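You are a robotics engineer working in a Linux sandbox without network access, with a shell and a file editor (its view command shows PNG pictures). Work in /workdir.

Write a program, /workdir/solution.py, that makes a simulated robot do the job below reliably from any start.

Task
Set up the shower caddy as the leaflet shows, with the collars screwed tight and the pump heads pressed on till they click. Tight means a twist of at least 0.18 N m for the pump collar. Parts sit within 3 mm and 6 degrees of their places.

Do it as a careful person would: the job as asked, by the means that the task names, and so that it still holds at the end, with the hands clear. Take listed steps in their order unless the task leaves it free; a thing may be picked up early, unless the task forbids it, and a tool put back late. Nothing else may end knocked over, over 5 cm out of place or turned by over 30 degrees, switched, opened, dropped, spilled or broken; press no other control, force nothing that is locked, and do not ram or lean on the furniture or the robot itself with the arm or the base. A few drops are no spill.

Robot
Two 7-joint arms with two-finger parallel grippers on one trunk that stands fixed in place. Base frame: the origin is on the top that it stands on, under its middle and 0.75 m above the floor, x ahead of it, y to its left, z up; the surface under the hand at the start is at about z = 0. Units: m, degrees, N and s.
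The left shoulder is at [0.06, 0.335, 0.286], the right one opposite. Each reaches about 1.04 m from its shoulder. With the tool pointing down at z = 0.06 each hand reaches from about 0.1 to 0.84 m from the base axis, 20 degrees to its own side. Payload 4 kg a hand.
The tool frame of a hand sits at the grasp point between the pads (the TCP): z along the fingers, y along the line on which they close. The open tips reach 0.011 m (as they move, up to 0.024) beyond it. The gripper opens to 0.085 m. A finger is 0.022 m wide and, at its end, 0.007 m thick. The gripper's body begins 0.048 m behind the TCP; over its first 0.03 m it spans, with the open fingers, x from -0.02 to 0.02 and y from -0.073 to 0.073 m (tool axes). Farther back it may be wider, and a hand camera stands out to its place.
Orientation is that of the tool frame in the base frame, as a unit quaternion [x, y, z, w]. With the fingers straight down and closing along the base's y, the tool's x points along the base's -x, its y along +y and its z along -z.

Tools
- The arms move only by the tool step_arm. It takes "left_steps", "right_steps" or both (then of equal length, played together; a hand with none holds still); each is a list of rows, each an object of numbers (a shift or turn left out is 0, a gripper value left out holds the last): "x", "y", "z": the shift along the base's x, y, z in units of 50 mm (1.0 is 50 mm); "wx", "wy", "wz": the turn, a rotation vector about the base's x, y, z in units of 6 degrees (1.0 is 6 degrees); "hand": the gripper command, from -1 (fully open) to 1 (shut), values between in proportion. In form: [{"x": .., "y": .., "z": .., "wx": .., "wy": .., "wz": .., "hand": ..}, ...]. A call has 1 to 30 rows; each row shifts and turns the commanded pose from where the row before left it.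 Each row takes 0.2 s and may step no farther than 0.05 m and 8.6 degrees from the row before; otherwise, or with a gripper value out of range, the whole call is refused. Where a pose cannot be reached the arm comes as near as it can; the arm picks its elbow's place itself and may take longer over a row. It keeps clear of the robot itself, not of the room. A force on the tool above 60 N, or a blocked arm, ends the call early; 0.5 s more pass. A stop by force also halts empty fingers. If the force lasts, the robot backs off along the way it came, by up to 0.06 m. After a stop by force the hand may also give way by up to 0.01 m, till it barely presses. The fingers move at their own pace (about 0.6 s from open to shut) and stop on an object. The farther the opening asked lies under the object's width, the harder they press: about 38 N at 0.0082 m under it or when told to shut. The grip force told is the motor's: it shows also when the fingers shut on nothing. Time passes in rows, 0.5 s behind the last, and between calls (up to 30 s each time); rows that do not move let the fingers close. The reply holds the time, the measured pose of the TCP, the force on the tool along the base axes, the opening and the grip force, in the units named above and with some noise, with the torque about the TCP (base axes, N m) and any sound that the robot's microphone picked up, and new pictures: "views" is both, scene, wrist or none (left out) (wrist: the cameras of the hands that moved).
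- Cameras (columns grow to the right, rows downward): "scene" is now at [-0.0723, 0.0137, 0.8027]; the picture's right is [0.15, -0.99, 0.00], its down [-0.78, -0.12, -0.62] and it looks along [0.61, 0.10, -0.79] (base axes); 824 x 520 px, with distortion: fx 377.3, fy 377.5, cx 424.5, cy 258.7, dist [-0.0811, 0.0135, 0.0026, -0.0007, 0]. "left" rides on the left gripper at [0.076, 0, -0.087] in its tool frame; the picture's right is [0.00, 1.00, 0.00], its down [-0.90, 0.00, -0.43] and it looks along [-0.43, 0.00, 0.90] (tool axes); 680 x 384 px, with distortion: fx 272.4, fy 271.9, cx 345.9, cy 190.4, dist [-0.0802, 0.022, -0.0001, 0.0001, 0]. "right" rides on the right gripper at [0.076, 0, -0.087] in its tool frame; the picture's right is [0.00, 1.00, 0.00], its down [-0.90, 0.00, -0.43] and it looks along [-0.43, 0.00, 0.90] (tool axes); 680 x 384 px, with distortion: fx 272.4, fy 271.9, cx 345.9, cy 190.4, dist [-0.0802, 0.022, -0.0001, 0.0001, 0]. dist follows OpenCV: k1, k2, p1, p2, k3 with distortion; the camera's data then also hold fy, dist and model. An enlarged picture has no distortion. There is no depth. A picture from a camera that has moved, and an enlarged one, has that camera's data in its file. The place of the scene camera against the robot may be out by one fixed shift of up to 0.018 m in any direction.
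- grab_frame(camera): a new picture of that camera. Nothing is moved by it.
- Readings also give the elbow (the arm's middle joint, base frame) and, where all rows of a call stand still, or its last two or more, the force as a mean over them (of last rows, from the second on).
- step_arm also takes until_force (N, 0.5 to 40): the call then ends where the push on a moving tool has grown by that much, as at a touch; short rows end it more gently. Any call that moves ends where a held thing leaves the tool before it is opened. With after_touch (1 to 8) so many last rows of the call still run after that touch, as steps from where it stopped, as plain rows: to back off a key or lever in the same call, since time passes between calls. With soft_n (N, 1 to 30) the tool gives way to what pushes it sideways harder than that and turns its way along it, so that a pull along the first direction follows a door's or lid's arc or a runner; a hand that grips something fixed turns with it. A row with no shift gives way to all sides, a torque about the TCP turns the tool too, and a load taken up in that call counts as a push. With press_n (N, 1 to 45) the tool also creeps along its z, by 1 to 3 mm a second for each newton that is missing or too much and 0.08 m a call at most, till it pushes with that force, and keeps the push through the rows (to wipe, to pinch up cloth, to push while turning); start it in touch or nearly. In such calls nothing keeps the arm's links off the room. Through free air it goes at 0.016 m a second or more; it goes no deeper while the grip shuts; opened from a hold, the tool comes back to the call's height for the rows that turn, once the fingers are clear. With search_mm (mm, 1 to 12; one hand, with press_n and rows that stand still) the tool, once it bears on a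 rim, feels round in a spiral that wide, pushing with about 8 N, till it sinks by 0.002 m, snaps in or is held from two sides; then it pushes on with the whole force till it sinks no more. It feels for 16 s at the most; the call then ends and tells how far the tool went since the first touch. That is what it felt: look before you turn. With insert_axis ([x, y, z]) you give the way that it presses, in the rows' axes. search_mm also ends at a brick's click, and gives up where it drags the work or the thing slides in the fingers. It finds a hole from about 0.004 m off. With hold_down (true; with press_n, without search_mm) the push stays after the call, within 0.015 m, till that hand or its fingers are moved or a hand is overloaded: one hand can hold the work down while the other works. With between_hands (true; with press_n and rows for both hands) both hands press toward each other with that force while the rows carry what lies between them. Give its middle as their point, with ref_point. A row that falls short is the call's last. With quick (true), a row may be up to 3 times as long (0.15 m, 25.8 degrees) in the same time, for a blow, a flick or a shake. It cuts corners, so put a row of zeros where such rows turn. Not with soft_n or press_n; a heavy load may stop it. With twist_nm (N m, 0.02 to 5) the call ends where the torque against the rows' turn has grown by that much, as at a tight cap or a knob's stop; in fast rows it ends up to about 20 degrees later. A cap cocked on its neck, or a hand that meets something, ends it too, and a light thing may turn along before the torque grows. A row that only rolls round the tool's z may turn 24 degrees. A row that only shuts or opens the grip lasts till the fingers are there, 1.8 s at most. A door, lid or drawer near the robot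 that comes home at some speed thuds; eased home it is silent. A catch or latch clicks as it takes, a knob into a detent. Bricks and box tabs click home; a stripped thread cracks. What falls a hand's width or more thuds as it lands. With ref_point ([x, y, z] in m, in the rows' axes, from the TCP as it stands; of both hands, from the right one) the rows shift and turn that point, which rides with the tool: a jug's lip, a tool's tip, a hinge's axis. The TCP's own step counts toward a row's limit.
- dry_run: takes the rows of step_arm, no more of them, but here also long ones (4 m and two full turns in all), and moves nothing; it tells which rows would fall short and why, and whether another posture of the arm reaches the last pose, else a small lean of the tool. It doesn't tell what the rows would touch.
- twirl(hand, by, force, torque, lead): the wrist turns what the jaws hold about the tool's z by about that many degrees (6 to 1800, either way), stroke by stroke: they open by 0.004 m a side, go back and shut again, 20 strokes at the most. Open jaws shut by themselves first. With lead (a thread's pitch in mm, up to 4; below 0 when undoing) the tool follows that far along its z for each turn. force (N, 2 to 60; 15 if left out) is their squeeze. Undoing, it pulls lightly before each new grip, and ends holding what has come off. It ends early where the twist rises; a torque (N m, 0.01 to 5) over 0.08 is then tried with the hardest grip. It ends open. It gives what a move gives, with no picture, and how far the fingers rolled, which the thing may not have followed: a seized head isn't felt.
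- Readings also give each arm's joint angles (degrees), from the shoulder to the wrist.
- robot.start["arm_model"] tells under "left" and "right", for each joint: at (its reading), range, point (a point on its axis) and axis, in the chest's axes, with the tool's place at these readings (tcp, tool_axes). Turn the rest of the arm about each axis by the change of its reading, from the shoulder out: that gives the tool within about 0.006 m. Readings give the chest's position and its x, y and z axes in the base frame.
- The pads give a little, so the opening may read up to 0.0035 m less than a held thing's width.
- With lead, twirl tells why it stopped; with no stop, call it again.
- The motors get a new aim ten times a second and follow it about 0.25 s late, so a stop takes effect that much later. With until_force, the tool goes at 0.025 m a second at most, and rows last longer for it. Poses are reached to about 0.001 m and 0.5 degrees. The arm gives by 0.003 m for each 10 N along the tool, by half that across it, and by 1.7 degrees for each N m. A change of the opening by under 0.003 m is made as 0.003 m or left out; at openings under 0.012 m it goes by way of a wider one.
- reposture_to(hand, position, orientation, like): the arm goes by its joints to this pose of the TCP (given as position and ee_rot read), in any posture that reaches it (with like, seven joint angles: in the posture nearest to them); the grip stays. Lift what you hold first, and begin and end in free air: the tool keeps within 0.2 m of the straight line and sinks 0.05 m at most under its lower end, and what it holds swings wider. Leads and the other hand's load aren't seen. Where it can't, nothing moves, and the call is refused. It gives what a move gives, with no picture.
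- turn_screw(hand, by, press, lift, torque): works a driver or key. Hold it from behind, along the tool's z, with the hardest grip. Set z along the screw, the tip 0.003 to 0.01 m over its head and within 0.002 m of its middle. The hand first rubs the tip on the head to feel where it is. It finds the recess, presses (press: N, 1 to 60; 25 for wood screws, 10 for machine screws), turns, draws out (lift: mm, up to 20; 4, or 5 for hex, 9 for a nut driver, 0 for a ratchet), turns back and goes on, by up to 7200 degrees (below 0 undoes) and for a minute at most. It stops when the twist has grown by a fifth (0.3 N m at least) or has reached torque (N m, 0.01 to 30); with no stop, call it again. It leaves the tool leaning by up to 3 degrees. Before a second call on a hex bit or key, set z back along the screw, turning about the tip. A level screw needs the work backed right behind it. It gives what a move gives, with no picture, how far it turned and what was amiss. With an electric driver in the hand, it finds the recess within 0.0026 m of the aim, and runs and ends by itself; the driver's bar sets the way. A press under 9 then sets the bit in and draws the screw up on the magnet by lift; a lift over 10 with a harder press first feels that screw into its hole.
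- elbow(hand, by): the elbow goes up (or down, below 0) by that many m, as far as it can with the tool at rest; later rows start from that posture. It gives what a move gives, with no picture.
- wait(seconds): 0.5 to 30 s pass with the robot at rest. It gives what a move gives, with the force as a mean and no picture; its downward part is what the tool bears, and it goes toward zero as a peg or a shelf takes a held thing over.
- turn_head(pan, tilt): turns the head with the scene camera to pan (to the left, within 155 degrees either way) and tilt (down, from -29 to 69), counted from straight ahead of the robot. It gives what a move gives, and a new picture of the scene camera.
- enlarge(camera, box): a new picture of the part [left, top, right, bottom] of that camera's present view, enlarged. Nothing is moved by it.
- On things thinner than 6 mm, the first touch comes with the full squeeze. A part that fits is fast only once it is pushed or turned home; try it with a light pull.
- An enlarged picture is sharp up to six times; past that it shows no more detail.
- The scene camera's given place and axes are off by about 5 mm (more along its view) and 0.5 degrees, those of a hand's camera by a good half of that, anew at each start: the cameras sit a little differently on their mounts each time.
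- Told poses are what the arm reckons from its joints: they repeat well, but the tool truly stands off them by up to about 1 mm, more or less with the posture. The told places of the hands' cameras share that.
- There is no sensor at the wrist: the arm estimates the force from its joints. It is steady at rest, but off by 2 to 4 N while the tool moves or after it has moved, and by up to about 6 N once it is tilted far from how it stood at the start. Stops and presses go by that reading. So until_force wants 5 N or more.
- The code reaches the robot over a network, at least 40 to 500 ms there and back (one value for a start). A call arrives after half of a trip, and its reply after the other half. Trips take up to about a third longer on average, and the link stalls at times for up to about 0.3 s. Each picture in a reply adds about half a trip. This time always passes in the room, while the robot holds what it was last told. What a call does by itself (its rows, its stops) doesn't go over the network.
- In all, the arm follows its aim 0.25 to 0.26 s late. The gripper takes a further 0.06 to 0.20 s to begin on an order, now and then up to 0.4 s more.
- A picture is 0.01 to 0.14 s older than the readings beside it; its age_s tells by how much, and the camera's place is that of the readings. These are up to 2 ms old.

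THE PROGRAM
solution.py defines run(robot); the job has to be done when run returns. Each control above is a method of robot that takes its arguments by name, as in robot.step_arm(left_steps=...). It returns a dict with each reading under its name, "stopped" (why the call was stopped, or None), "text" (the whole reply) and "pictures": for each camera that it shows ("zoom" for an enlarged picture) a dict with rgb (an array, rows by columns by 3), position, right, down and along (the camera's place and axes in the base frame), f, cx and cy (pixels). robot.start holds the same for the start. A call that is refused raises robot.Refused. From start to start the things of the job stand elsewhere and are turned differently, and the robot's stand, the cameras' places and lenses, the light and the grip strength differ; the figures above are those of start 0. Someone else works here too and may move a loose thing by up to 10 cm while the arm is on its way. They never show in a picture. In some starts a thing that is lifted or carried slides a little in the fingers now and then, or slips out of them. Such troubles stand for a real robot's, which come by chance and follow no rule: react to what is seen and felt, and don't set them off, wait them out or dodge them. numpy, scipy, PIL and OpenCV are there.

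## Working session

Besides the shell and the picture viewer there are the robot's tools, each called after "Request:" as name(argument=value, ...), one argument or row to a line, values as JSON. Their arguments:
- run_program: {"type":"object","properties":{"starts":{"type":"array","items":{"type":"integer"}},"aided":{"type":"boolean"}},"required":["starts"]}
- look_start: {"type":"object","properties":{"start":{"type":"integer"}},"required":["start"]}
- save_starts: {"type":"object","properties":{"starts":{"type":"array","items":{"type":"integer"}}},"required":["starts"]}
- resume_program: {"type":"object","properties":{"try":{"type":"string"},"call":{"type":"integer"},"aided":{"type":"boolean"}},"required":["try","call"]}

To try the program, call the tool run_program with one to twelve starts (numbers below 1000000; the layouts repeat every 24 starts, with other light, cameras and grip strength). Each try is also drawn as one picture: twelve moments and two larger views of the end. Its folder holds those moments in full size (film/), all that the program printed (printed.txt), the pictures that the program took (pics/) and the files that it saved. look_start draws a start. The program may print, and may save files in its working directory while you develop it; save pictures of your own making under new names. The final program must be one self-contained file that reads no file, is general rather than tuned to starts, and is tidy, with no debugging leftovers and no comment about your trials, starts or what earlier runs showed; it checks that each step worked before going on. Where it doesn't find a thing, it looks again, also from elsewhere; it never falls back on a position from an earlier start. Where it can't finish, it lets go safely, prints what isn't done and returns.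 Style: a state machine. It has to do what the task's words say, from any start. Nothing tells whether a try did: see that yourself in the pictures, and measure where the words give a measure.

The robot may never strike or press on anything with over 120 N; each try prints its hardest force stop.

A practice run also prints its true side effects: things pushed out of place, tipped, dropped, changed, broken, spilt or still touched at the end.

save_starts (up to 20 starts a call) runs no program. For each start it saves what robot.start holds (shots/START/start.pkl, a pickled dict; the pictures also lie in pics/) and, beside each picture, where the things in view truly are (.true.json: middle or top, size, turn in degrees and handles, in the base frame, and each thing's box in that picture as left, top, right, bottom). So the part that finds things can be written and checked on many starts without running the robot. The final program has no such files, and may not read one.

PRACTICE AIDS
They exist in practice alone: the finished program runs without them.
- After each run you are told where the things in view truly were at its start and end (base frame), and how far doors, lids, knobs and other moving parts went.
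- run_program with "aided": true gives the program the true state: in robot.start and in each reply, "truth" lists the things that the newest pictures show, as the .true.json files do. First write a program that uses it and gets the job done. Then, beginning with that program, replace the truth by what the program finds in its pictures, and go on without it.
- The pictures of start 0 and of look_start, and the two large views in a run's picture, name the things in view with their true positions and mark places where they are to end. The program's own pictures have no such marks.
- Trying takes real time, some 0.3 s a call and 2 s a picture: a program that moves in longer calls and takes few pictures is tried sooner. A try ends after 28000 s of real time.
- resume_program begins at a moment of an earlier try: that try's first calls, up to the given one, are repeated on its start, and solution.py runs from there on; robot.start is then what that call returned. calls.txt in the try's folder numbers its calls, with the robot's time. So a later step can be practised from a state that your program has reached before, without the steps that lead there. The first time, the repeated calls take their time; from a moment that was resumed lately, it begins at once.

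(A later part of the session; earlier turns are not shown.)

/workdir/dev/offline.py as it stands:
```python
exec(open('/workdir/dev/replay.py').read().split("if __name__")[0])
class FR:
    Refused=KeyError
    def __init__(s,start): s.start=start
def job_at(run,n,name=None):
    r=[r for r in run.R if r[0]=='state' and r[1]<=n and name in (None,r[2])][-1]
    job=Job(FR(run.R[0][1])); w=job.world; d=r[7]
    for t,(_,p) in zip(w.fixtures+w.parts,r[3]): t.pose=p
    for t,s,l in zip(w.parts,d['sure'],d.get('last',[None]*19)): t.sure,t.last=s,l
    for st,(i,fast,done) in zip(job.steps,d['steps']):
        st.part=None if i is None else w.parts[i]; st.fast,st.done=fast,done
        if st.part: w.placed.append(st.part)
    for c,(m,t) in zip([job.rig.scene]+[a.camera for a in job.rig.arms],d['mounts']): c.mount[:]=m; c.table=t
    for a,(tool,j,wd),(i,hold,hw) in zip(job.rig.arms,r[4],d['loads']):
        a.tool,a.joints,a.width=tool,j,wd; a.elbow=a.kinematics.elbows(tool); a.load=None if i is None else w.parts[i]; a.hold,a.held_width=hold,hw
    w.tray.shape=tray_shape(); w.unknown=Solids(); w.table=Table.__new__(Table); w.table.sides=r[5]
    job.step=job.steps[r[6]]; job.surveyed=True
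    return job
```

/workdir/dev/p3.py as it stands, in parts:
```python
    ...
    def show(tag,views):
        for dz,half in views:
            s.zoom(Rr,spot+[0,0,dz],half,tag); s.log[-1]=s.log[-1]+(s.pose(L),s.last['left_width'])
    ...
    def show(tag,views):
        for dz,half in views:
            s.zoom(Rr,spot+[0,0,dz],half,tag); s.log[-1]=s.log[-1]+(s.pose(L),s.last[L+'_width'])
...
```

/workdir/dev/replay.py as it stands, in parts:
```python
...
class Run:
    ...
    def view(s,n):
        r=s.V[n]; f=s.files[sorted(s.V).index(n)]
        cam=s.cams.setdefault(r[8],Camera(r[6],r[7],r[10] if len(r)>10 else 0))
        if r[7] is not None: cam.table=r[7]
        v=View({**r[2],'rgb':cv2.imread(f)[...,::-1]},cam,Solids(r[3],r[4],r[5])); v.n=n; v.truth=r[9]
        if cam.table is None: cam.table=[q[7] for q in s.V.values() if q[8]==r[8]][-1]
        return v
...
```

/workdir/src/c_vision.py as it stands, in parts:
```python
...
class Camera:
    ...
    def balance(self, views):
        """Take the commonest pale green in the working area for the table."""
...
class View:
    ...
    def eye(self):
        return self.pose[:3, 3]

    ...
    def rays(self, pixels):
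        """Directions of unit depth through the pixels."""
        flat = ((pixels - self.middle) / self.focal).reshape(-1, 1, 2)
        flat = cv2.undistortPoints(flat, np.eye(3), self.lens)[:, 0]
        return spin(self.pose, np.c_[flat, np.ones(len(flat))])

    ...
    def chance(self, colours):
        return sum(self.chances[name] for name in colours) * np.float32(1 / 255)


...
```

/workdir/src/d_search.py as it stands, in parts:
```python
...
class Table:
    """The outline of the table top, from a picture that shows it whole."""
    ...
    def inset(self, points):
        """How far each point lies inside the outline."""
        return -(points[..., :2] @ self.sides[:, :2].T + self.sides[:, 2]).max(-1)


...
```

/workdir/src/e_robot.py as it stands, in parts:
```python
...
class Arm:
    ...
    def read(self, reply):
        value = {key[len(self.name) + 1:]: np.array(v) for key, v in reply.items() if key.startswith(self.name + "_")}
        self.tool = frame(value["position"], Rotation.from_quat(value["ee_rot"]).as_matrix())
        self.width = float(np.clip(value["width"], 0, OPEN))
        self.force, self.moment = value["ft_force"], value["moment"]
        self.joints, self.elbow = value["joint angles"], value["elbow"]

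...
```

```bash
cd /workdir && export OMP_NUM_THREADS=1 OPENBLAS_NUM_THREADS=1; cat > scratch/r1.py <<'E'
exec(open('/workdir/dev/offline.py').read())
ims=[];lab=[]
for s in (55,61):
    run=Run(f'029_start{s}'); n=min(run.V)
    v=run.view(n); ims.append(v.rgb[...,::-1].copy()); lab.append(f'{s} #{n}')
show(ims,lab,2,760)
E
python3 scratch/r1.py; grep -h "fixfind\|SETBACK" runs/029_start55/log.txt | sed -n '1,10p;26,40p' | cut -c1-110
```

```text
[5 23s]   fixfind caddy [493.5, -60.1, 0.0] y-38.5 t0.0 p0.82 0s
[5 23s]   fixfind rack [416.4, 280.0, -0.0] y-2.1 t0.0 p0.51 0s
[5 23s]   fixfind tray [488.2, -365.4, 0.0] y-0.4 t0.0 p0.48 0s
[27 61s]   fixfind caddy [484.2, -64.8, -0.0] y-38.8 t0.0 p0.49 3s
[27 61s]   fixfind rack [400.8, 271.2, 0.0] y-1.5 t0.0 p0.52 4s
[27 61s]   fixfind tray [479.9, -370.3, -0.0] y-0.3 t0.0 p0.58 2s
[27 61s]   fixfind leaflet [297.2, 47.4, 0.0] y0.8 t0.0 p0.77 2s
[27 61s]   fixfind tub None
[27 61s] SETBACK teal bottle in survey : the tub is not to be seen
[32 78s]   fixfind caddy [482.8, -63.9, 0.0] y-38.1 t0.0 p0.82 0s
[81 170s]   fixfind tub None
[81 170s] SETBACK teal bottle in survey : the tub is not to be seen
[86 185s]   fixfind caddy [483.0, -64.0, 0.0] y-38.1 t0.0 p0.82 0s
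[86 185s]   fixfind rack [403.3, 275.4, -0.0] y-1.8 t0.0 p0.50 0s
[86 185s]   fixfind tray [479.9, -369.4, 0.0] y-0.0 t0.0 p0.48 0s
[108 224s]   fixfind caddy [482.6, -64.7, -0.0] y-38.2 t0.0 p0.81 2s
[108 224s]   fixfind rack [402.5, 274.1, -0.0] y-2.0 t0.0 p0.71 1s
[108 224s]   fixfind tray None
[108 224s] SETBACK teal bottle in survey : the tray is not to be seen
[113 236s]   fixfind caddy [483.0, -64.0, 0.0] y-38.1 t0.0 p0.82 0s
[113 236s]   fixfind rack [403.3, 275.4, -0.0] y-1.8 t0.0 p0.50 0s
[113 236s]   fixfind tray [479.8, -369.4, 0.0] y-0.0 t0.0 p0.48 0s
[135 275s]   fixfind caddy [482.5, -64.3, -0.0] y-38.2 t0.0 p0.81 2s
[135 275s]   fixfind rack [402.5, 274.1, -0.0] y-2.0 t0.0 p0.71 1s
[135 275s]   fixfind tray None
```

View /workdir/scratch/o.png

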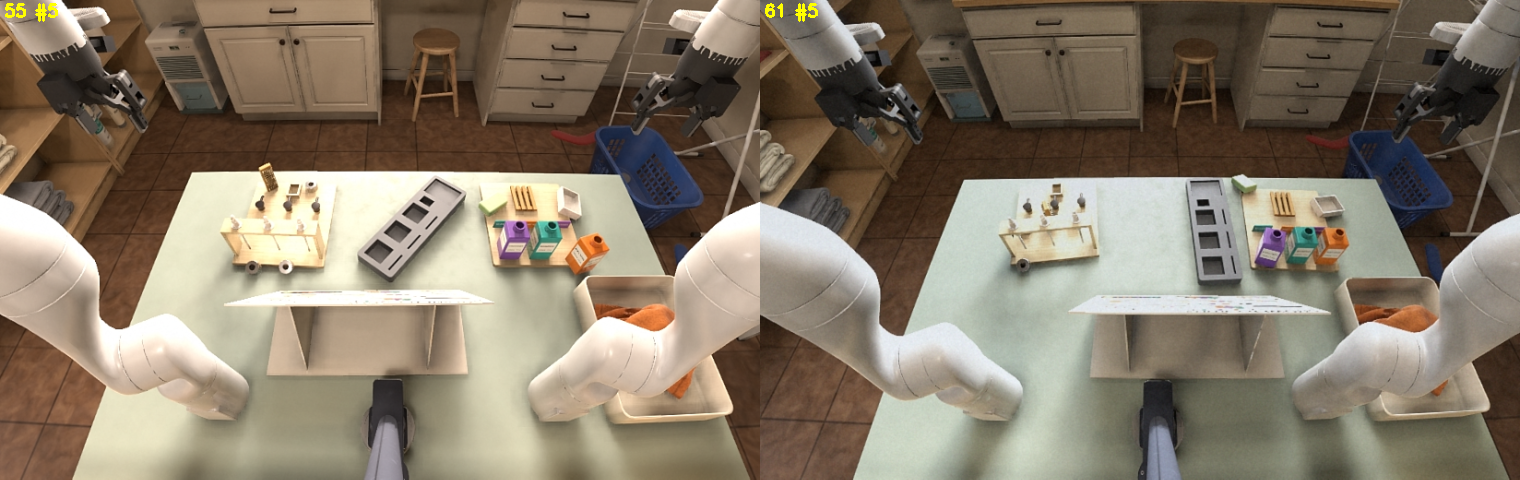

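```bash
cd /workdir && export OMP_NUM_THREADS=1 OPENBLAS_NUM_THREADS=1; cat > scratch/r7.py <<'E'
exec(open('/workdir/dev/offline.py').read())
ims=[];lab=[]
for s in sys.argv[1:]:
    run=Run(s); n=min(run.V)
    v=run.view(n); v.camera.balance([v]); im=v.rgb[...,::-1].copy(); T=Table(v)
    im[v.chance(['table'])>0.6]//=np.array([2,1,2],np.uint8)
    px=np.stack(np.meshgrid(np.arange(824),np.arange(520)),-1).reshape(-1,2).astype(float); r=v.rays(px); P=v.eye-r*v.eye[2]/r[:,2:]
    im[(np.abs(T.inset(P))<0.004).reshape(520,824)]=(0,0,255)
    ims.append(im); lab.append(f'{s}')
show(ims,lab,3,520)
E
python3 scratch/r7.py 029_start55 029_start61 023_start47 029_start72 024_start52 023_start29; sed -n 1,110p src/c_vision.py
```

```text
# ------------------------------------------------------------------- vision

# Colours relative to the table's, as (brightness, red over green, blue over green) in logarithms:
# the share of the picture, the mean, and the lower triangle of the spread.
COLOURS = {
    "table": (4, -0.01, 0.00, 0.00, 0.160, -0.002, 0.015, 0.005, -0.001, 0.017),
    "wood": (3, 0.04, 0.17, -0.14, 0.177, -0.008, 0.023, 0.013, -0.010, 0.024),
    "floor": (1, -1.15, 0.42, -0.12, 0.250, 0, 0.080, 0, 0, 0.060),
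    "other": (1, -0.60, 0.10, -0.05, 0.600, 0, 0.400, 0, 0, 0.400),
    "grey": (1, -0.33, 0.05, 0.09, 0.141, 0.004, 0.015, 0.004, 0.001, 0.018),
    "white": (1, 0.11, 0.09, 0.01, 0.182, -0.020, 0.026, 0.029, -0.021, 0.027),
    "black": (1, -0.78, 0.13, -0.03, 0.254, 0.000, 0.043, -0.010, -0.074, 0.040),
    "chrome": (0.5, -0.41, 0.11, 0.02, 0.332, -0.025, 0.030, 0.028, -0.038, 0.032),
    "bristle": (0.5, -0.46, 0.24, -0.28, 0.299, -0.013, 0.070, 0.021, -0.101, 0.036),
    "timber": (1, -0.25, 0.30, -0.38, 0.310, -0.034, 0.025, 0.062, -0.042, 0.049),
    "green": (1, 0.03, -0.05, -0.23, 0.200, -0.007, 0.032, 0.020, 0.008, 0.029),
    "teal": (1, -0.50, -0.53, -0.02, 0.274, 0.062, 0.268, 0.010, -0.029, 0.032),
    "purple": (1, -0.41, 0.38, 0.57, 0.233, -0.021, 0.085, -0.023, 0.140, 0.098),
    "orange": (1, -0.51, 0.57, -0.58, 0.271, -0.048, 0.089, 0.075, -0.146, 0.098),
}


@dataclass
class Camera:
    """What is learnt about a camera: the error of its told pose and the colour in which it shows the table."""
    mount: np.ndarray = field(default_factory=lambda: np.eye(4))
    table: np.ndarray = None
    slop: float = 0.0  # how far its pictures may disagree with where the hands reckon they are
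    play: float = 4 * MM  # how far it may sit from its told place

    def balance(self, views):
        """Take the commonest pale green in the working area for the table."""
        area = np.array(list(itertools.product(spaced(0.25, 0.7, 0.01), spaced(-0.55, 0.55, 0.01), [0.0])))
        samples = []
        for view in views:
            pixels, _ = view.project(area)
            x, y = pixels[view.contains(pixels) & ~view.robot.hide(view.eye, area)].astype(int).T
            samples.append(np.log(view.rgb[y, x] + 10.0))
        samples = np.vstack(samples)
        tints, tint = samples[:, [0, 2]] - samples[:, 1:2], np.array([-0.04, -0.1])
        prior = np.exp(-0.5 * norm((tints - tint) / (0.08, 0.15)) ** 2)
        prior *= samples[:, 1] > np.quantile(samples[:, 1], 0.3)
        for width in (0.06, 0.04, 0.03, 0.03, 0.03):
            weight = prior * np.exp(-0.5 * (norm(tints - tint) / width) ** 2) + 1e-12
            tint = weight @ tints / weight.sum()
        self.table = weight @ samples / weight.sum()


class View:
    """One picture with its camera and with the robot's own solids as they stood."""

    def __init__(self, picture, camera, robot=Solids()):
        self.rgb = np.ascontiguousarray(picture["rgb"])
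        left, _, right = np.linalg.svd(np.c_[picture["right"], picture["down"], picture["along"]])
        self.told = frame(picture["position"], left @ right)
        self.camera, self.robot = camera, robot
        self.focal = np.array([picture["f"], picture.get("fy", picture["f"])])
        self.middle = np.array([picture["cx"], picture["cy"]])
        self.lens = np.array(picture.get("dist", np.zeros(5)), float)
        self.size = np.array(self.rgb.shape[1::-1])

    @property
    def pose(self):
        return self.told @ self.camera.mount

    @property
    def eye(self):
        return self.pose[:3, 3]

    def project(self, points):
        """Pixel places and depths."""
        pose = self.pose
        local = (points - pose[:3, 3]) @ pose[:3, :3]
        depth = np.maximum(local[..., 2], 1e-3)
        flat = local[..., :2] / depth[..., None]
        if self.lens.any():
            k1, k2, p1, p2, _ = self.lens
            x, y = flat[..., 0], flat[..., 1]
            r2 = np.minimum(x * x + y * y, 4)
            flat = flat * (1 + r2 * (k1 + k2 * r2))[..., None] + np.stack(
                [2 * p1 * x * y + p2 * (r2 + 2 * x * x), p1 * (r2 + 2 * y * y) + 2 * p2 * x * y], -1)
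        return flat * self.focal + self.middle, depth

    def rays(self, pixels):
        """Directions of unit depth through the pixels."""
        flat = ((pixels - self.middle) / self.focal).reshape(-1, 1, 2)
        flat = cv2.undistortPoints(flat, np.eye(3), self.lens)[:, 0]
        return spin(self.pose, np.c_[flat, np.ones(len(flat))])

    def contains(self, pixels, margin=2):
        return ((pixels > margin) & (pixels < self.size - 1 - margin)).all(-1)

    def box_round(self, points):
        """The part of the picture that shows the points, no smaller than is sharp when enlarged; else the whole."""
        pixels, _ = self.project(points)
        low, high = np.maximum(pixels.min(0), 0), np.minimum(pixels.max(0), self.size)
        if (high - low).min() < 4:
            low, high = 0, self.size
        half = np.clip((high - low) / 2 + 3, self.size / 11, self.size / 2)
        middle = np.clip((low + high) / 2, half, self.size - half)
        return np.r_[middle - half, middle + half].astype(int).tolist()

    @functools.lru_cache(maxsize=14)
    def slopes(self, blur):
        """Colour gradients along x and y, as step heights relative to the local brightness."""
        smooth = cv2.GaussianBlur(self.rgb.astype(np.float32), (0, 0), blur)
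        level = cv2.GaussianBlur(smooth.mean(2), (0, 0), 2 + 2 * blur)[..., None] + 30
        gain = np.float32(2.5 * np.hypot(blur, 1) / 8) / level
```

View /workdir/scratch/o.png

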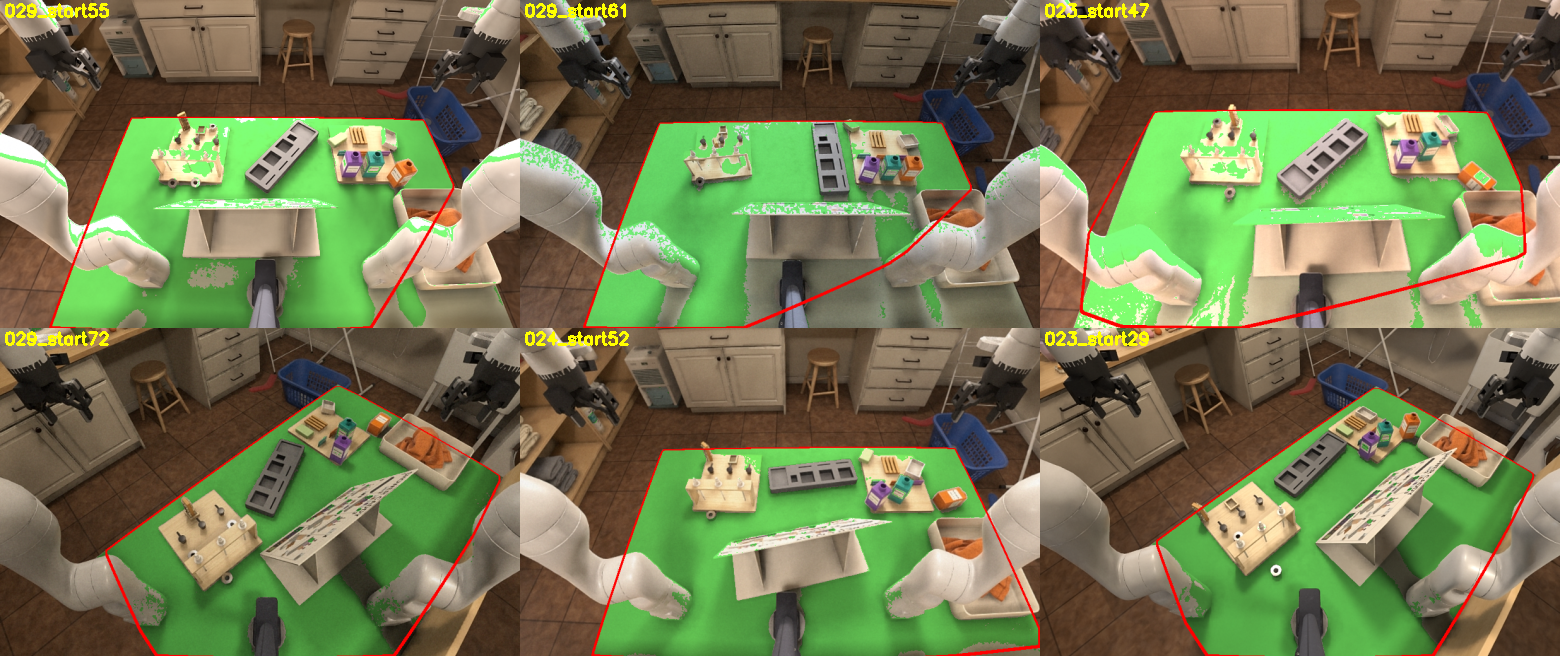

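```bash
cd /workdir && wc -l src/*.py && cat src/d_search.py
```

```text
   280 src/a_geometry.py
   294 src/b_models.py
   284 src/c_vision.py
   385 src/d_search.py
   186 src/e_robot.py
   507 src/f_planning.py
   340 src/g_world.py
   547 src/h_job.py
  2823 total


# ------------------------------------------------------------ finding things

BACKGROUND = frozenset(("table", "wood", "floor", "other"))
RANDOM = np.random.default_rng(0)
SURE = 0.42  # the edge support from which a finding is believed
UPSET = 6  # the odds from which a part is believed to be the other way up
UPRIGHT = np.eye(3)[None]
ON_ANY_FACE = np.array([np.eye(3), turn(X, 90), turn(X, -90), turn(Y, 90), turn(Y, -90), turn(X, 180)])


@dataclass(eq=False)
class Thing:
    name: str
    shape: Shape
    rests: np.ndarray = None  # the few ways in which a fixture can stand; a part may lie anyhow
    pose: np.ndarray = None
    sure: bool = False
    last: np.ndarray = None  # its pose when it was lost

    def lose(self):
        self.last, self.pose, self.sure = self.pose, None, False

    @property
    def solids(self):
        return self.shape.solids.moved(self.pose)

    @property
    def middle(self):
        return apply(self.pose, self.shape.middle)


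def solids_of(things):
    return sum((thing.solids for thing in things if thing.pose is not None), Solids())


def thinned(rows, count):
    return rows[RANDOM.permutation(len(rows))[:count]].astype(np.float32)


class Surroundings:
    """The known things as they bear on the search for one more."""

    def __init__(self, shape, others):
        self.doubt = 0.1 if "wood" in shape.colours else 0.5  # how much another part's colour speaks against
        self.solids = solids_of(others)
        self.alike = solids_of(t for t in others if t.shape.colours & shape.colours).grown(2 * MM)
        self.boards = solids_of(t for t in others if "wood" in t.shape.colours)

    def heights(self, points):
        """Height of the table, or of the level thing, under each point."""
        level = self.solids.only(self.solids.poses[:, 2, 2] > 0.999)
        tops = level.poses[:, 2, 3:] + level.halves[:, 2:]
        over = (level.grown(Z).distances(points) < 0) & (tops < points[:, 2] + 0.01)
        return (over * tops).max(0, initial=0)

    def awkwardness(self, hulls):
        """How far each set of hull points floats in the air or sinks into table and boards."""
        points = hulls.reshape(-1, 3)
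        gap, sunk = (np.minimum(solids.near(points, 0.01).distances(points).min(0, initial=1), points[:, 2])
                     .reshape(len(hulls), -1).min(1) for solids in (self.solids, self.boards))
        return np.clip(gap - 2 * MM, 0, 0.02) + np.maximum(-sunk - 1.5 * MM, 0)


class Patch:
    """A square cut of one view round a place, holding what speaks for a shape at two levels of blur."""
    SIZE = 128

    def __init__(self, view, shape, around, middle, radius):
        along, distance = unit(middle - view.eye), norm(middle - view.eye)
        right = unit(np.cross(view.pose[:3, 1], along))
        pose = frame(view.eye, np.c_[right, np.cross(along, right), along])
        self.back, self.focal = inverse(pose), self.SIZE / 2 * distance / radius
        ticks = (np.arange(self.SIZE) + 0.5 - self.SIZE / 2) / self.focal
        rays = np.stack([*np.meshgrid(ticks, ticks), np.ones((self.SIZE,) * 2)], -1)
        points = apply(pose, rays * distance)
        pixels, depths = view.project(points)
        inside = view.contains(pixels) & (depths > 0.5 * distance)
        coarse = points[::2, ::2].reshape(-1, 3)

        def first_hit(solids):
            apart = norm(np.cross(solids.poses[:, :3, 3] - view.eye, along)) - norm(solids.halves)
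            hits = solids.only(apart < 2 * radius).entries(view.eye, coarse).min(0, initial=9)
            return np.kron(hits.reshape(self.SIZE // 2, -1), np.ones((2, 2))) * distance

        def cut(image):
            width = 2 * int(view.focal[0] / self.focal / 2 + 0.3) + 1
            return sample(cv2.blur(image, (width, width)) if width > 1 else image, pixels).astype(np.float32)

        depth = np.where(inside, first_hit(around.solids + view.robot) + 4 * MM, 0)
        depth[[0, -1]] = depth[:, [0, -1]] = 0
        colour = cut(view.chance(shape.colours))
        ground = cut(view.chance(BACKGROUND - shape.colours))
        region = colour - ground - around.doubt * (1 - colour - ground)
        explained = first_hit(around.alike) < 8 * distance
        region = np.minimum(region, np.where(explained, -0.1, 1))
        layers = np.dstack([np.log(cut(view.rgb) + 25), 0.4 * colour])
        layers = cv2.GaussianBlur(layers, (0, 0), 0.6)
        gx, gy = (cv2.Sobel(layers, -1, *order) / 8 for order in ((1, 0), (0, 1)))
        grain = np.dstack([(gx * gx - gy * gy).sum(2), (2 * gx * gy).sum(2)])
        grain *= (np.where(explained, 0.3, 1) / (norm(grain) + 0.06 ** 2)).astype(np.float32)[..., None]
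        self.depth = depth.astype(np.float32).ravel()
        self.regions = [cv2.GaussianBlur(region, (0, 0), s).astype(np.float32).ravel() for s in (2.5, 0.8)]
        self.grains = [(cv2.GaussianBlur(grain, (0, 0), s) * gain).reshape(-1, 2).T.copy()
                       for s, gain in ((3, 1.5), (1, 1))]
        self.share = (depth > distance - radius)[32:96, 32:96].mean()

    def look_up(self, x, y, z):
        """Index of each point's pixel and whether the point shows there."""
        scale = np.float32(self.focal) / np.maximum(z, 0.01)
        column, row = (np.clip(c * scale + self.SIZE / 2, 0, self.SIZE - 1).astype(np.int32) for c in (x, y))
        index = row * self.SIZE + column
        return index, z < self.depth[index]

    def tally(self, poses, skin, edges, level):
        """For each pose: colour evidence, area in view, edge evidence and edges in view."""
        local = (self.back @ poses).astype(np.float32)
        rows, origin = np.moveaxis(local[:, :3, :3], 1, 0), local[:, :3, 3].T[..., None]
        eye = inverse(local)[:, :3, 3].astype(np.float32)

        def lean(points, normals):
            return eye @ normals.T - (points * normals).sum(1)

        x, y, z = rows @ skin[:, :3].T + origin
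        index, shows = self.look_up(x, y, z)
        area = np.maximum(lean(skin[:, :3], skin[:, 3:6]), 0) / np.sqrt(x * x + y * y + z * z) * skin[:, 6]
        area *= shows / np.maximum(area.sum(1, keepdims=True), skin[:, 6].sum() / 4)
        colour = (area * self.regions[level][index]).sum(1)
        barrel = ~edges[:, 6:9].any(1)
        points = edges[:, :3] + 0.75 * edges[:, 12:13] * (edges[:, 6:9] + edges[:, 9:12])
        x, y, z = rows @ points.T + origin
        tx, ty = rows[:2] @ edges[:, 3:6].T
        length = np.sqrt(tx * tx + ty * ty) + 1e-6
        tx, ty, swell = tx / length, ty / length, edges[:, 12] * barrel
        index, shows = self.look_up(x - swell * ty, y + swell * tx, z - 2 * swell)
        seen = shows * length * (barrel | (lean(points, edges[:, 6:9]) > 0) | (lean(points, edges[:, 9:12]) > 0))
        even, odd = self.grains[level]
        edge = (seen * (even[index] * (ty * ty - tx * tx) - odd[index] * 2 * tx * ty)).sum(1)
        whole = 0.55 * len(edges)
        return np.array([colour, area.sum(1), edge / whole, seen.sum(1) / whole])


@dataclass
class Finding:
    pose: np.ndarray
    score: float
    colour: float  # from -1 to 1: how well the colour fits where the thing shows
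    edge: float  # from 0 to 1: how well its edges show
    seen: float  # in how many whole views it shows
    support: float = 0.0  # from 0 to 1: how well the edges fit at full resolution

    @property
    def merit(self):
        return max(self.score, 0.2) * self.support * (1 if self.colour > -0.2 else 0.1)

    @property
    def plausible(self):
        """Whether it is worth a closer look."""
        return self.support > (0.2 if self.colour > 0 else SURE + 0.1) and self.colour > -0.2

    @property
    def fits(self):
        """Whether it bears out a thing that was expected there."""
        return self.support > (0.33 if self.colour > 0.1 else SURE) and self.colour > -0.33


def best_views(views, around, middle, radius, count=4):
    """The few views that show a place largest and least hidden, from different sides."""
    probes = middle + 0.5 * radius * np.vstack([np.eye(3), -np.eye(3)[:2]])
    worth = np.zeros(len(views))
    for i, view in enumerate(views):
        shown = view.contains(view.project(probes)[0])
        if shown.any():
            shown &= ~(around.solids + view.robot).hide(view.eye, probes + 0.7 * radius * unit(view.eye - middle))
            worth[i] = shown.mean() ** 2 * min(view.focal[0] * radius / norm(view.eye - middle), 50)
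    sights, chosen = np.array([view.eye for view in views]) - middle, []
    while len(chosen) < count and worth.max() > 0:
        chosen.append(worth.argmax())
        worth *= np.minimum(0.1 + angle_between(sights, sights[chosen[-1]]) / 30, 1)
        worth[chosen] = 0
    return [views[i] for i in chosen]


class Search:
    """Hill climbing over many guesses of one thing's pose near a place."""
    ROUNDS = ((50, 10, 0.16, 0), (24, 16, 0.1, 0), (14, 24, 0.07, 0), (10, 32, 0.04, 1), (6, 40, 0.025, 1),
              (3, 50, 0.012, 1))  # guesses kept, tries for each, step size, level of sharpness

    def __init__(self, thing, views, around, middle, spread):
        self.thing, self.shape, self.around = thing, thing.shape, around
        self.middle, self.spread = middle, spread
        self.views = best_views(views, around, middle, self.shape.radius)
        patches = (Patch(view, self.shape, around, middle, 1.15 * self.shape.radius + 1.5 * spread)
                   for view in self.views)
        self.patches = [patch for patch in patches if patch.share > 0.1]
        self.skin, self.edges = thinned(self.shape.skin, 150), thinned(self.shape.edges, 260)
        self.hull = self.shape.hull[ConvexHull(self.shape.hull).vertices]

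    def tally(self, poses, level):
        return sum((patch.tally(poses, self.skin, self.edges, level) for patch in self.patches),
                   np.zeros((4, len(poses))))

    def scores(self, poses, level, heed=1.0):
        colour, _, edge, _ = self.tally(poses, level)
        score = (heed * self.shape.trust * colour + 1.5 * edge) / max(len(self.patches), 1) ** 0.5
        if self.thing.rests is None:
            score += 0.12 * poses[:, 2, 2] - self.around.awkwardness(apply(poses, self.hull)) / 0.02
        return score

    def guesses(self, count):
        if self.thing.rests is None:
            rests = ON_ANY_FACE[np.maximum(RANDOM.integers(-4, 6, count), 0)]
            tilts = RANDOM.normal(size=(count, 3)) * RANDOM.choice([0, 0, 0.2, 0.2, 0.5], (count, 1))
            rests = rotation_of(tilts) @ rests
        else:
            rests = self.thing.rests[RANDOM.integers(len(self.thing.rests), size=count)]
        poses = frame(rotation=turn(Z, RANDOM.uniform(0, 360, count)) @ rests)
        middles = self.middle + RANDOM.normal(size=(count, 3)) * self.spread / 2
        poses[:, :3, 3] = middles - spin(poses, self.shape.middle)
        floor = 0
        if self.thing.rests is None:
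            floor = self.around.heights(middles) * RANDOM.choice([0, 1, 1], count)
            aloft = self.middle[2] - self.shape.radius > 0.012 or len(self.around.solids.near(self.middle[None], 0.02))
            lowest = apply(poses, self.hull)[..., 2].min(1)
            floor = np.where(aloft & (RANDOM.random(count) < 0.3), np.maximum(lowest, 0), floor)
            poses[:, 2, 3] += floor - lowest
        else:
            poses[:, 2, 3] -= apply(poses, self.hull)[..., 2].min(1) - self.hull[:, 2].min()
        return poses

    def varied(self, poses, tries, size):
        steps = RANDOM.normal(size=(len(poses), tries, 6)) * size * RANDOM.uniform(0.3, 1.3, (len(poses), tries, 1))
        steps[:, 0] = 0
        steps[..., :3] *= 0.7 * self.shape.radius
        if self.thing.rests is None:
            steps[:, ::2, 2:5] = 0
        else:
            steps[..., 2:5] = 0
        centre = frame(self.shape.middle)
        return nudged((poses @ centre)[:, None], steps) @ inverse(centre)

    def best(self, known=(), heed=1.0):
        """Climb from random and known poses; heed scales the weight of the colour."""
        poses = np.concatenate([self.guesses(1500), np.reshape(known, (-1, 4, 4))])
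        scores = self.scores(poses, 0, heed)
        scores[1500:] = np.inf
        body = frame(self.shape.solids.poses[0, :3, 3])
        flips = body @ frame(rotation=turn(np.eye(3), np.full(3, 180))) @ inverse(body)
        for keep, tries, size, level in self.ROUNDS:
            poses = poses[np.argsort(-scores)[:keep]]
            if keep == 10:
                poses = np.concatenate([poses, poses[0] @ flips[0 if self.thing.rests is None else 2:]])
            tried = self.varied(poses, tries, size)
            scores = self.scores(tried.reshape(-1, 4, 4), level, heed).reshape(-1, tries)
            poses, scores = tried[np.arange(len(tried)), scores.argmax(1)], scores.max(1)
        return self.judge(poses[scores.argmax()])

    def judge(self, pose):
        colour, area, edge, edges = self.tally(pose[None], 1)[:, 0]
        return Finding(pose, self.scores(pose[None], 1)[0], colour / (area + 0.05), edge / (edges + 0.05), area)

    def laid_flat(self, pose):
        """The pose set down on its nearest face, if it is close to that."""
        up = np.round(pose[2, :3])
        if angle_between(up, pose[2, :3]) > 9:
            return None
        body = frame(self.shape.middle)
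        flat = nudged(pose @ body, np.r_[0, 0, 0, np.cross(pose[:3, :3] @ up, Z)]) @ inverse(body)
        hull = apply(flat, self.hull)
        drop = hull[:, 2].min() - self.around.heights(hull.mean(0)[None])[0]
        flat = shifted(flat, -drop * Z)
        return flat if abs(drop) < 5 * MM and self.around.awkwardness(apply(flat, self.hull)[None]) == 0 else None

    def fitted(self, pose, level):
        """Fit the edges at full resolution and judge the outcome; level keeps height and tilt."""
        size, solids = max(self.shape.radius / 0.06, 1), self.around.solids
        doubt = (4 * size, 4 * size, 0.002, 0.001, 0.001, 6) if level else (4 * size, 4 * size, 3 * size, 6, 6, 8)
        reaches = size * np.array([4, 2.5, 1.5, 1.2])
        finding = self.judge(refine(self.shape, pose, self.views, solids, doubt, reaches, axes=np.eye(3)))
        finding.support, _ = edge_support(self.shape, finding.pose, self.views, solids, 0.6 * size)
        return finding

    def polished(self, pose):
        if self.thing.rests is not None:
            return self.fitted(pose, pose[2, 2] > 0.99)
        finding = self.fitted(pose, False)
        if upset_odds(self.shape, finding.pose, self.views, self.around.solids) > UPSET * finding.pose[2, 2]:
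            finding = self.fitted(finding.pose @ self.shape.upset, False)
        flat = self.laid_flat(finding.pose)
        flat = flat is not None and self.fitted(flat, True)
        return flat if flat and flat.support > 0.8 * finding.support else finding


class Table:
    """The outline of the table top, from a picture that shows it whole."""

    def __init__(self, view):
        mask = cv2.morphologyEx((view.chance(["table"]) > 0.6).astype(np.uint8), cv2.MORPH_OPEN, np.ones((7, 7)))
        patches = cv2.findContours(mask, cv2.RETR_EXTERNAL, cv2.CHAIN_APPROX_SIMPLE)[0]
        largest = max(map(cv2.contourArea, patches))
        rays = view.rays(np.vstack([p[:, 0] for p in patches if cv2.contourArea(p) > 0.03 * largest]).astype(float))
        rays = rays[rays[:, 2] < -0.2]
        self.sides = ConvexHull((view.eye - rays * view.eye[2] / rays[:, 2:])[:, :2]).equations

    def inset(self, points):
        """How far each point lies inside the outline."""
        return -(points[..., :2] @ self.sides[:, :2].T + self.sides[:, 2]).max(-1)


def nowhere(points):
    return np.zeros(len(points), bool)


def close_to(points, places, distance):
    return (norm(points[:, None] - np.reshape(places, (-1, 3))) < distance).any(1)


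def unchanged(before, after, hiders):
    """A test of points for whether two pictures of one resting camera show them alike."""
    logs = [np.log(cv2.GaussianBlur(view.rgb.astype(np.float32), (0, 0), 1) + 15) for view in (before, after)]
    change = cv2.dilate(np.abs(logs[0] - logs[1]).max(2), np.ones((5, 5)))
    hiders = hiders + before.robot + after.robot

    def test(points):
        x, y = np.clip(after.project(points)[0], 0, after.size - 1).astype(int).T
        still = change[y, x] < 0.1
        still[still] = ~hiders.hide(after.eye, (points + 0.015 * unit(after.eye - points))[still])
        return still
    return test


def likely_places(thing, views, around, table, count, barred):
    """Places where the views agree on the thing's colour and no known thing explains it."""
    shape = thing.shape
    size = np.sqrt(shape.skin[:, 6].sum() / 4) * MM
    step = np.clip(size / 4, 0.006, 0.02)
    heights = [shape.middle[2]] if thing.rests is not None else np.arange(0.012, 0.03 + shape.radius, 0.018)
    grid = np.stack(np.meshgrid(np.arange(0.05, 1.1, step), np.arange(-0.85, 0.75, step), heights), -1).reshape(-1, 3)
    grid = grid[table.inset(grid) > (-0.04 if thing.rests is None else 0.03)]
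    if thing.rests is None:
        tops = np.concatenate([around.heights(some + Z) for some in np.array_split(grid, len(grid) // 4000 + 1)])
        grid = np.vstack([grid, (grid + tops[:, None] * Z)[tops > 0.015]])
    evidence, inside = np.zeros((2, len(views), len(grid)), np.float32)
    for i, view in enumerate(views):
        pixels, depths = view.project(grid)
        inside[i] = shown = view.contains(pixels)
        if shown.any():
            width = int(np.clip(0.6 * size * view.focal[0] / np.median(depths[shown]), 2, 150))
            x, y = pixels[shown].astype(int).T
            evidence[i, shown] = cv2.blur(view.chance(shape.colours), (width, width))[y, x]
    keep = ((evidence - 0.25) * inside).max(0) > 0
    keep &= evidence.sum(0) > 0.12 * inside.sum(0)
    for some in np.array_split(np.flatnonzero(keep), keep.sum() // 1000 + 1):
        keep[some] = ~barred(grid[some])
    grid, evidence, inside = grid[keep], evidence[:, keep], inside[:, keep] > 0
    votes = np.zeros(len(grid))
    for view, seen, shown in zip(views, evidence, inside):
        for some in np.array_split(np.flatnonzero(shown), shown.sum() // 1000 + 1):
            some = some[np.isinf(around.alike.entries(view.eye, grid[some]).min(0, initial=np.inf))]
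            some = some[~(around.solids + view.robot).hide(view.eye, grid[some])]
            votes[some] += seen[some] - 0.2
    places = []
    while len(places) < count and votes.max(initial=0) > 0.1:
        places.append(grid[votes.argmax()])
        votes[norm(grid - places[-1]) < np.clip(0.8 * shape.radius, 0.025, 0.09)] = 0
    return places


def find(thing, views, others, table, count, barred=nowhere, guesses=()):
    """The best finding of the thing near the guessed poses or anywhere else that is not barred, or None."""
    around, middle = Surroundings(thing.shape, others), thing.shape.middle
    spread = max(0.25 * thing.shape.radius, 0.008)

    def allowed(finding):
        return not barred(apply(finding.pose, middle)[None])[0]

    searches = (Search(thing, views, around, place, spread)
                for place in likely_places(thing, views, around, table, count, barred))
    rough = sorted(((search.best(), search) for search in searches), key=lambda pair: -pair[0].score)
    rough = [(finding, search) for finding, search in rough if allowed(finding)]
    findings = [search.polished(finding.pose) for finding, search in rough[:3]
                if finding.score >= rough[0][0].score * 0.6]
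    findings += [Search(thing, views, around, apply(pose, middle), spread).polished(pose) for pose in guesses]
    return max(filter(allowed, findings), key=lambda finding: finding.merit, default=None)
```

```bash
cd /workdir && cat scratch/r7.py && cat scratch/ed.py && cat scratch/p7.py
```

```text
exec(open('/workdir/dev/offline.py').read())
ims=[];lab=[]
for s in sys.argv[1:]:
    run=Run(s); n=min(run.V)
    v=run.view(n); v.camera.balance([v]); im=v.rgb[...,::-1].copy(); T=Table(v)
    im[v.chance(['table'])>0.6]//=np.array([2,1,2],np.uint8)
    px=np.stack(np.meshgrid(np.arange(824),np.arange(520)),-1).reshape(-1,2).astype(float); r=v.rays(px); P=v.eye-r*v.eye[2]/r[:,2:]
    im[(np.abs(T.inset(P))<0.004).reshape(520,824)]=(0,0,255)
    ims.append(im); lab.append(f'{s}')
show(ims,lab,3,520)
def sub(path, old, new, count=1):
    s=open(path).read(); assert s.count(old)>=1, (path, old[:60]); assert count!=1 or s.count(old)==1,(path,'multi',old[:60]); open(path,'w').write(s.replace(old,new))
def between(path, a, b, new):
    s=open(path).read(); assert s.count(a)==1,(path,a,s.count(a)); i=s.index(a); j=len(s) if b is None else s.index(b,i+1); open(path,'w').write(s[:i]+new+s[j:])
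A,B,C,D,E,F,G,H=['/workdir/src/'+n+'.py' for n in 'a_geometry b_models c_vision d_search e_robot f_planning g_world h_job'.split()]
exec(open('/workdir/dev/offline.py').read())
import sys,time
run=Run(sys.argv[1]); job=job_at(run,int(sys.argv[2]),'plan'); t=time.time()
def mv(p): return f'{p.arm.name} cost {p.cost:.1f} lean {angle_between(p.take.tool[:3,2],-Z):.0f} w {p.take.grip.width*1000:.0f} open {p.take.opening} {"" if p.leave else "PICKUP"}' + (' THEN ' + mv(p.then) if p.then else '')
s=job.plan(); print(s,time.time()-t, mv(job.move) if job.move else '')
part=job.part; spaces={a:job.world.space(a,part) for a in job.rig.arms}; t=time.time()
d=next(drags(part,job.kinds[part.name],spaces,job.world.table),None); print(d and (d[0].name,(d[2]-d[1])[:3,3].round(3),angle_between(d[1][:3,2],-Z)),time.time()-t)
```

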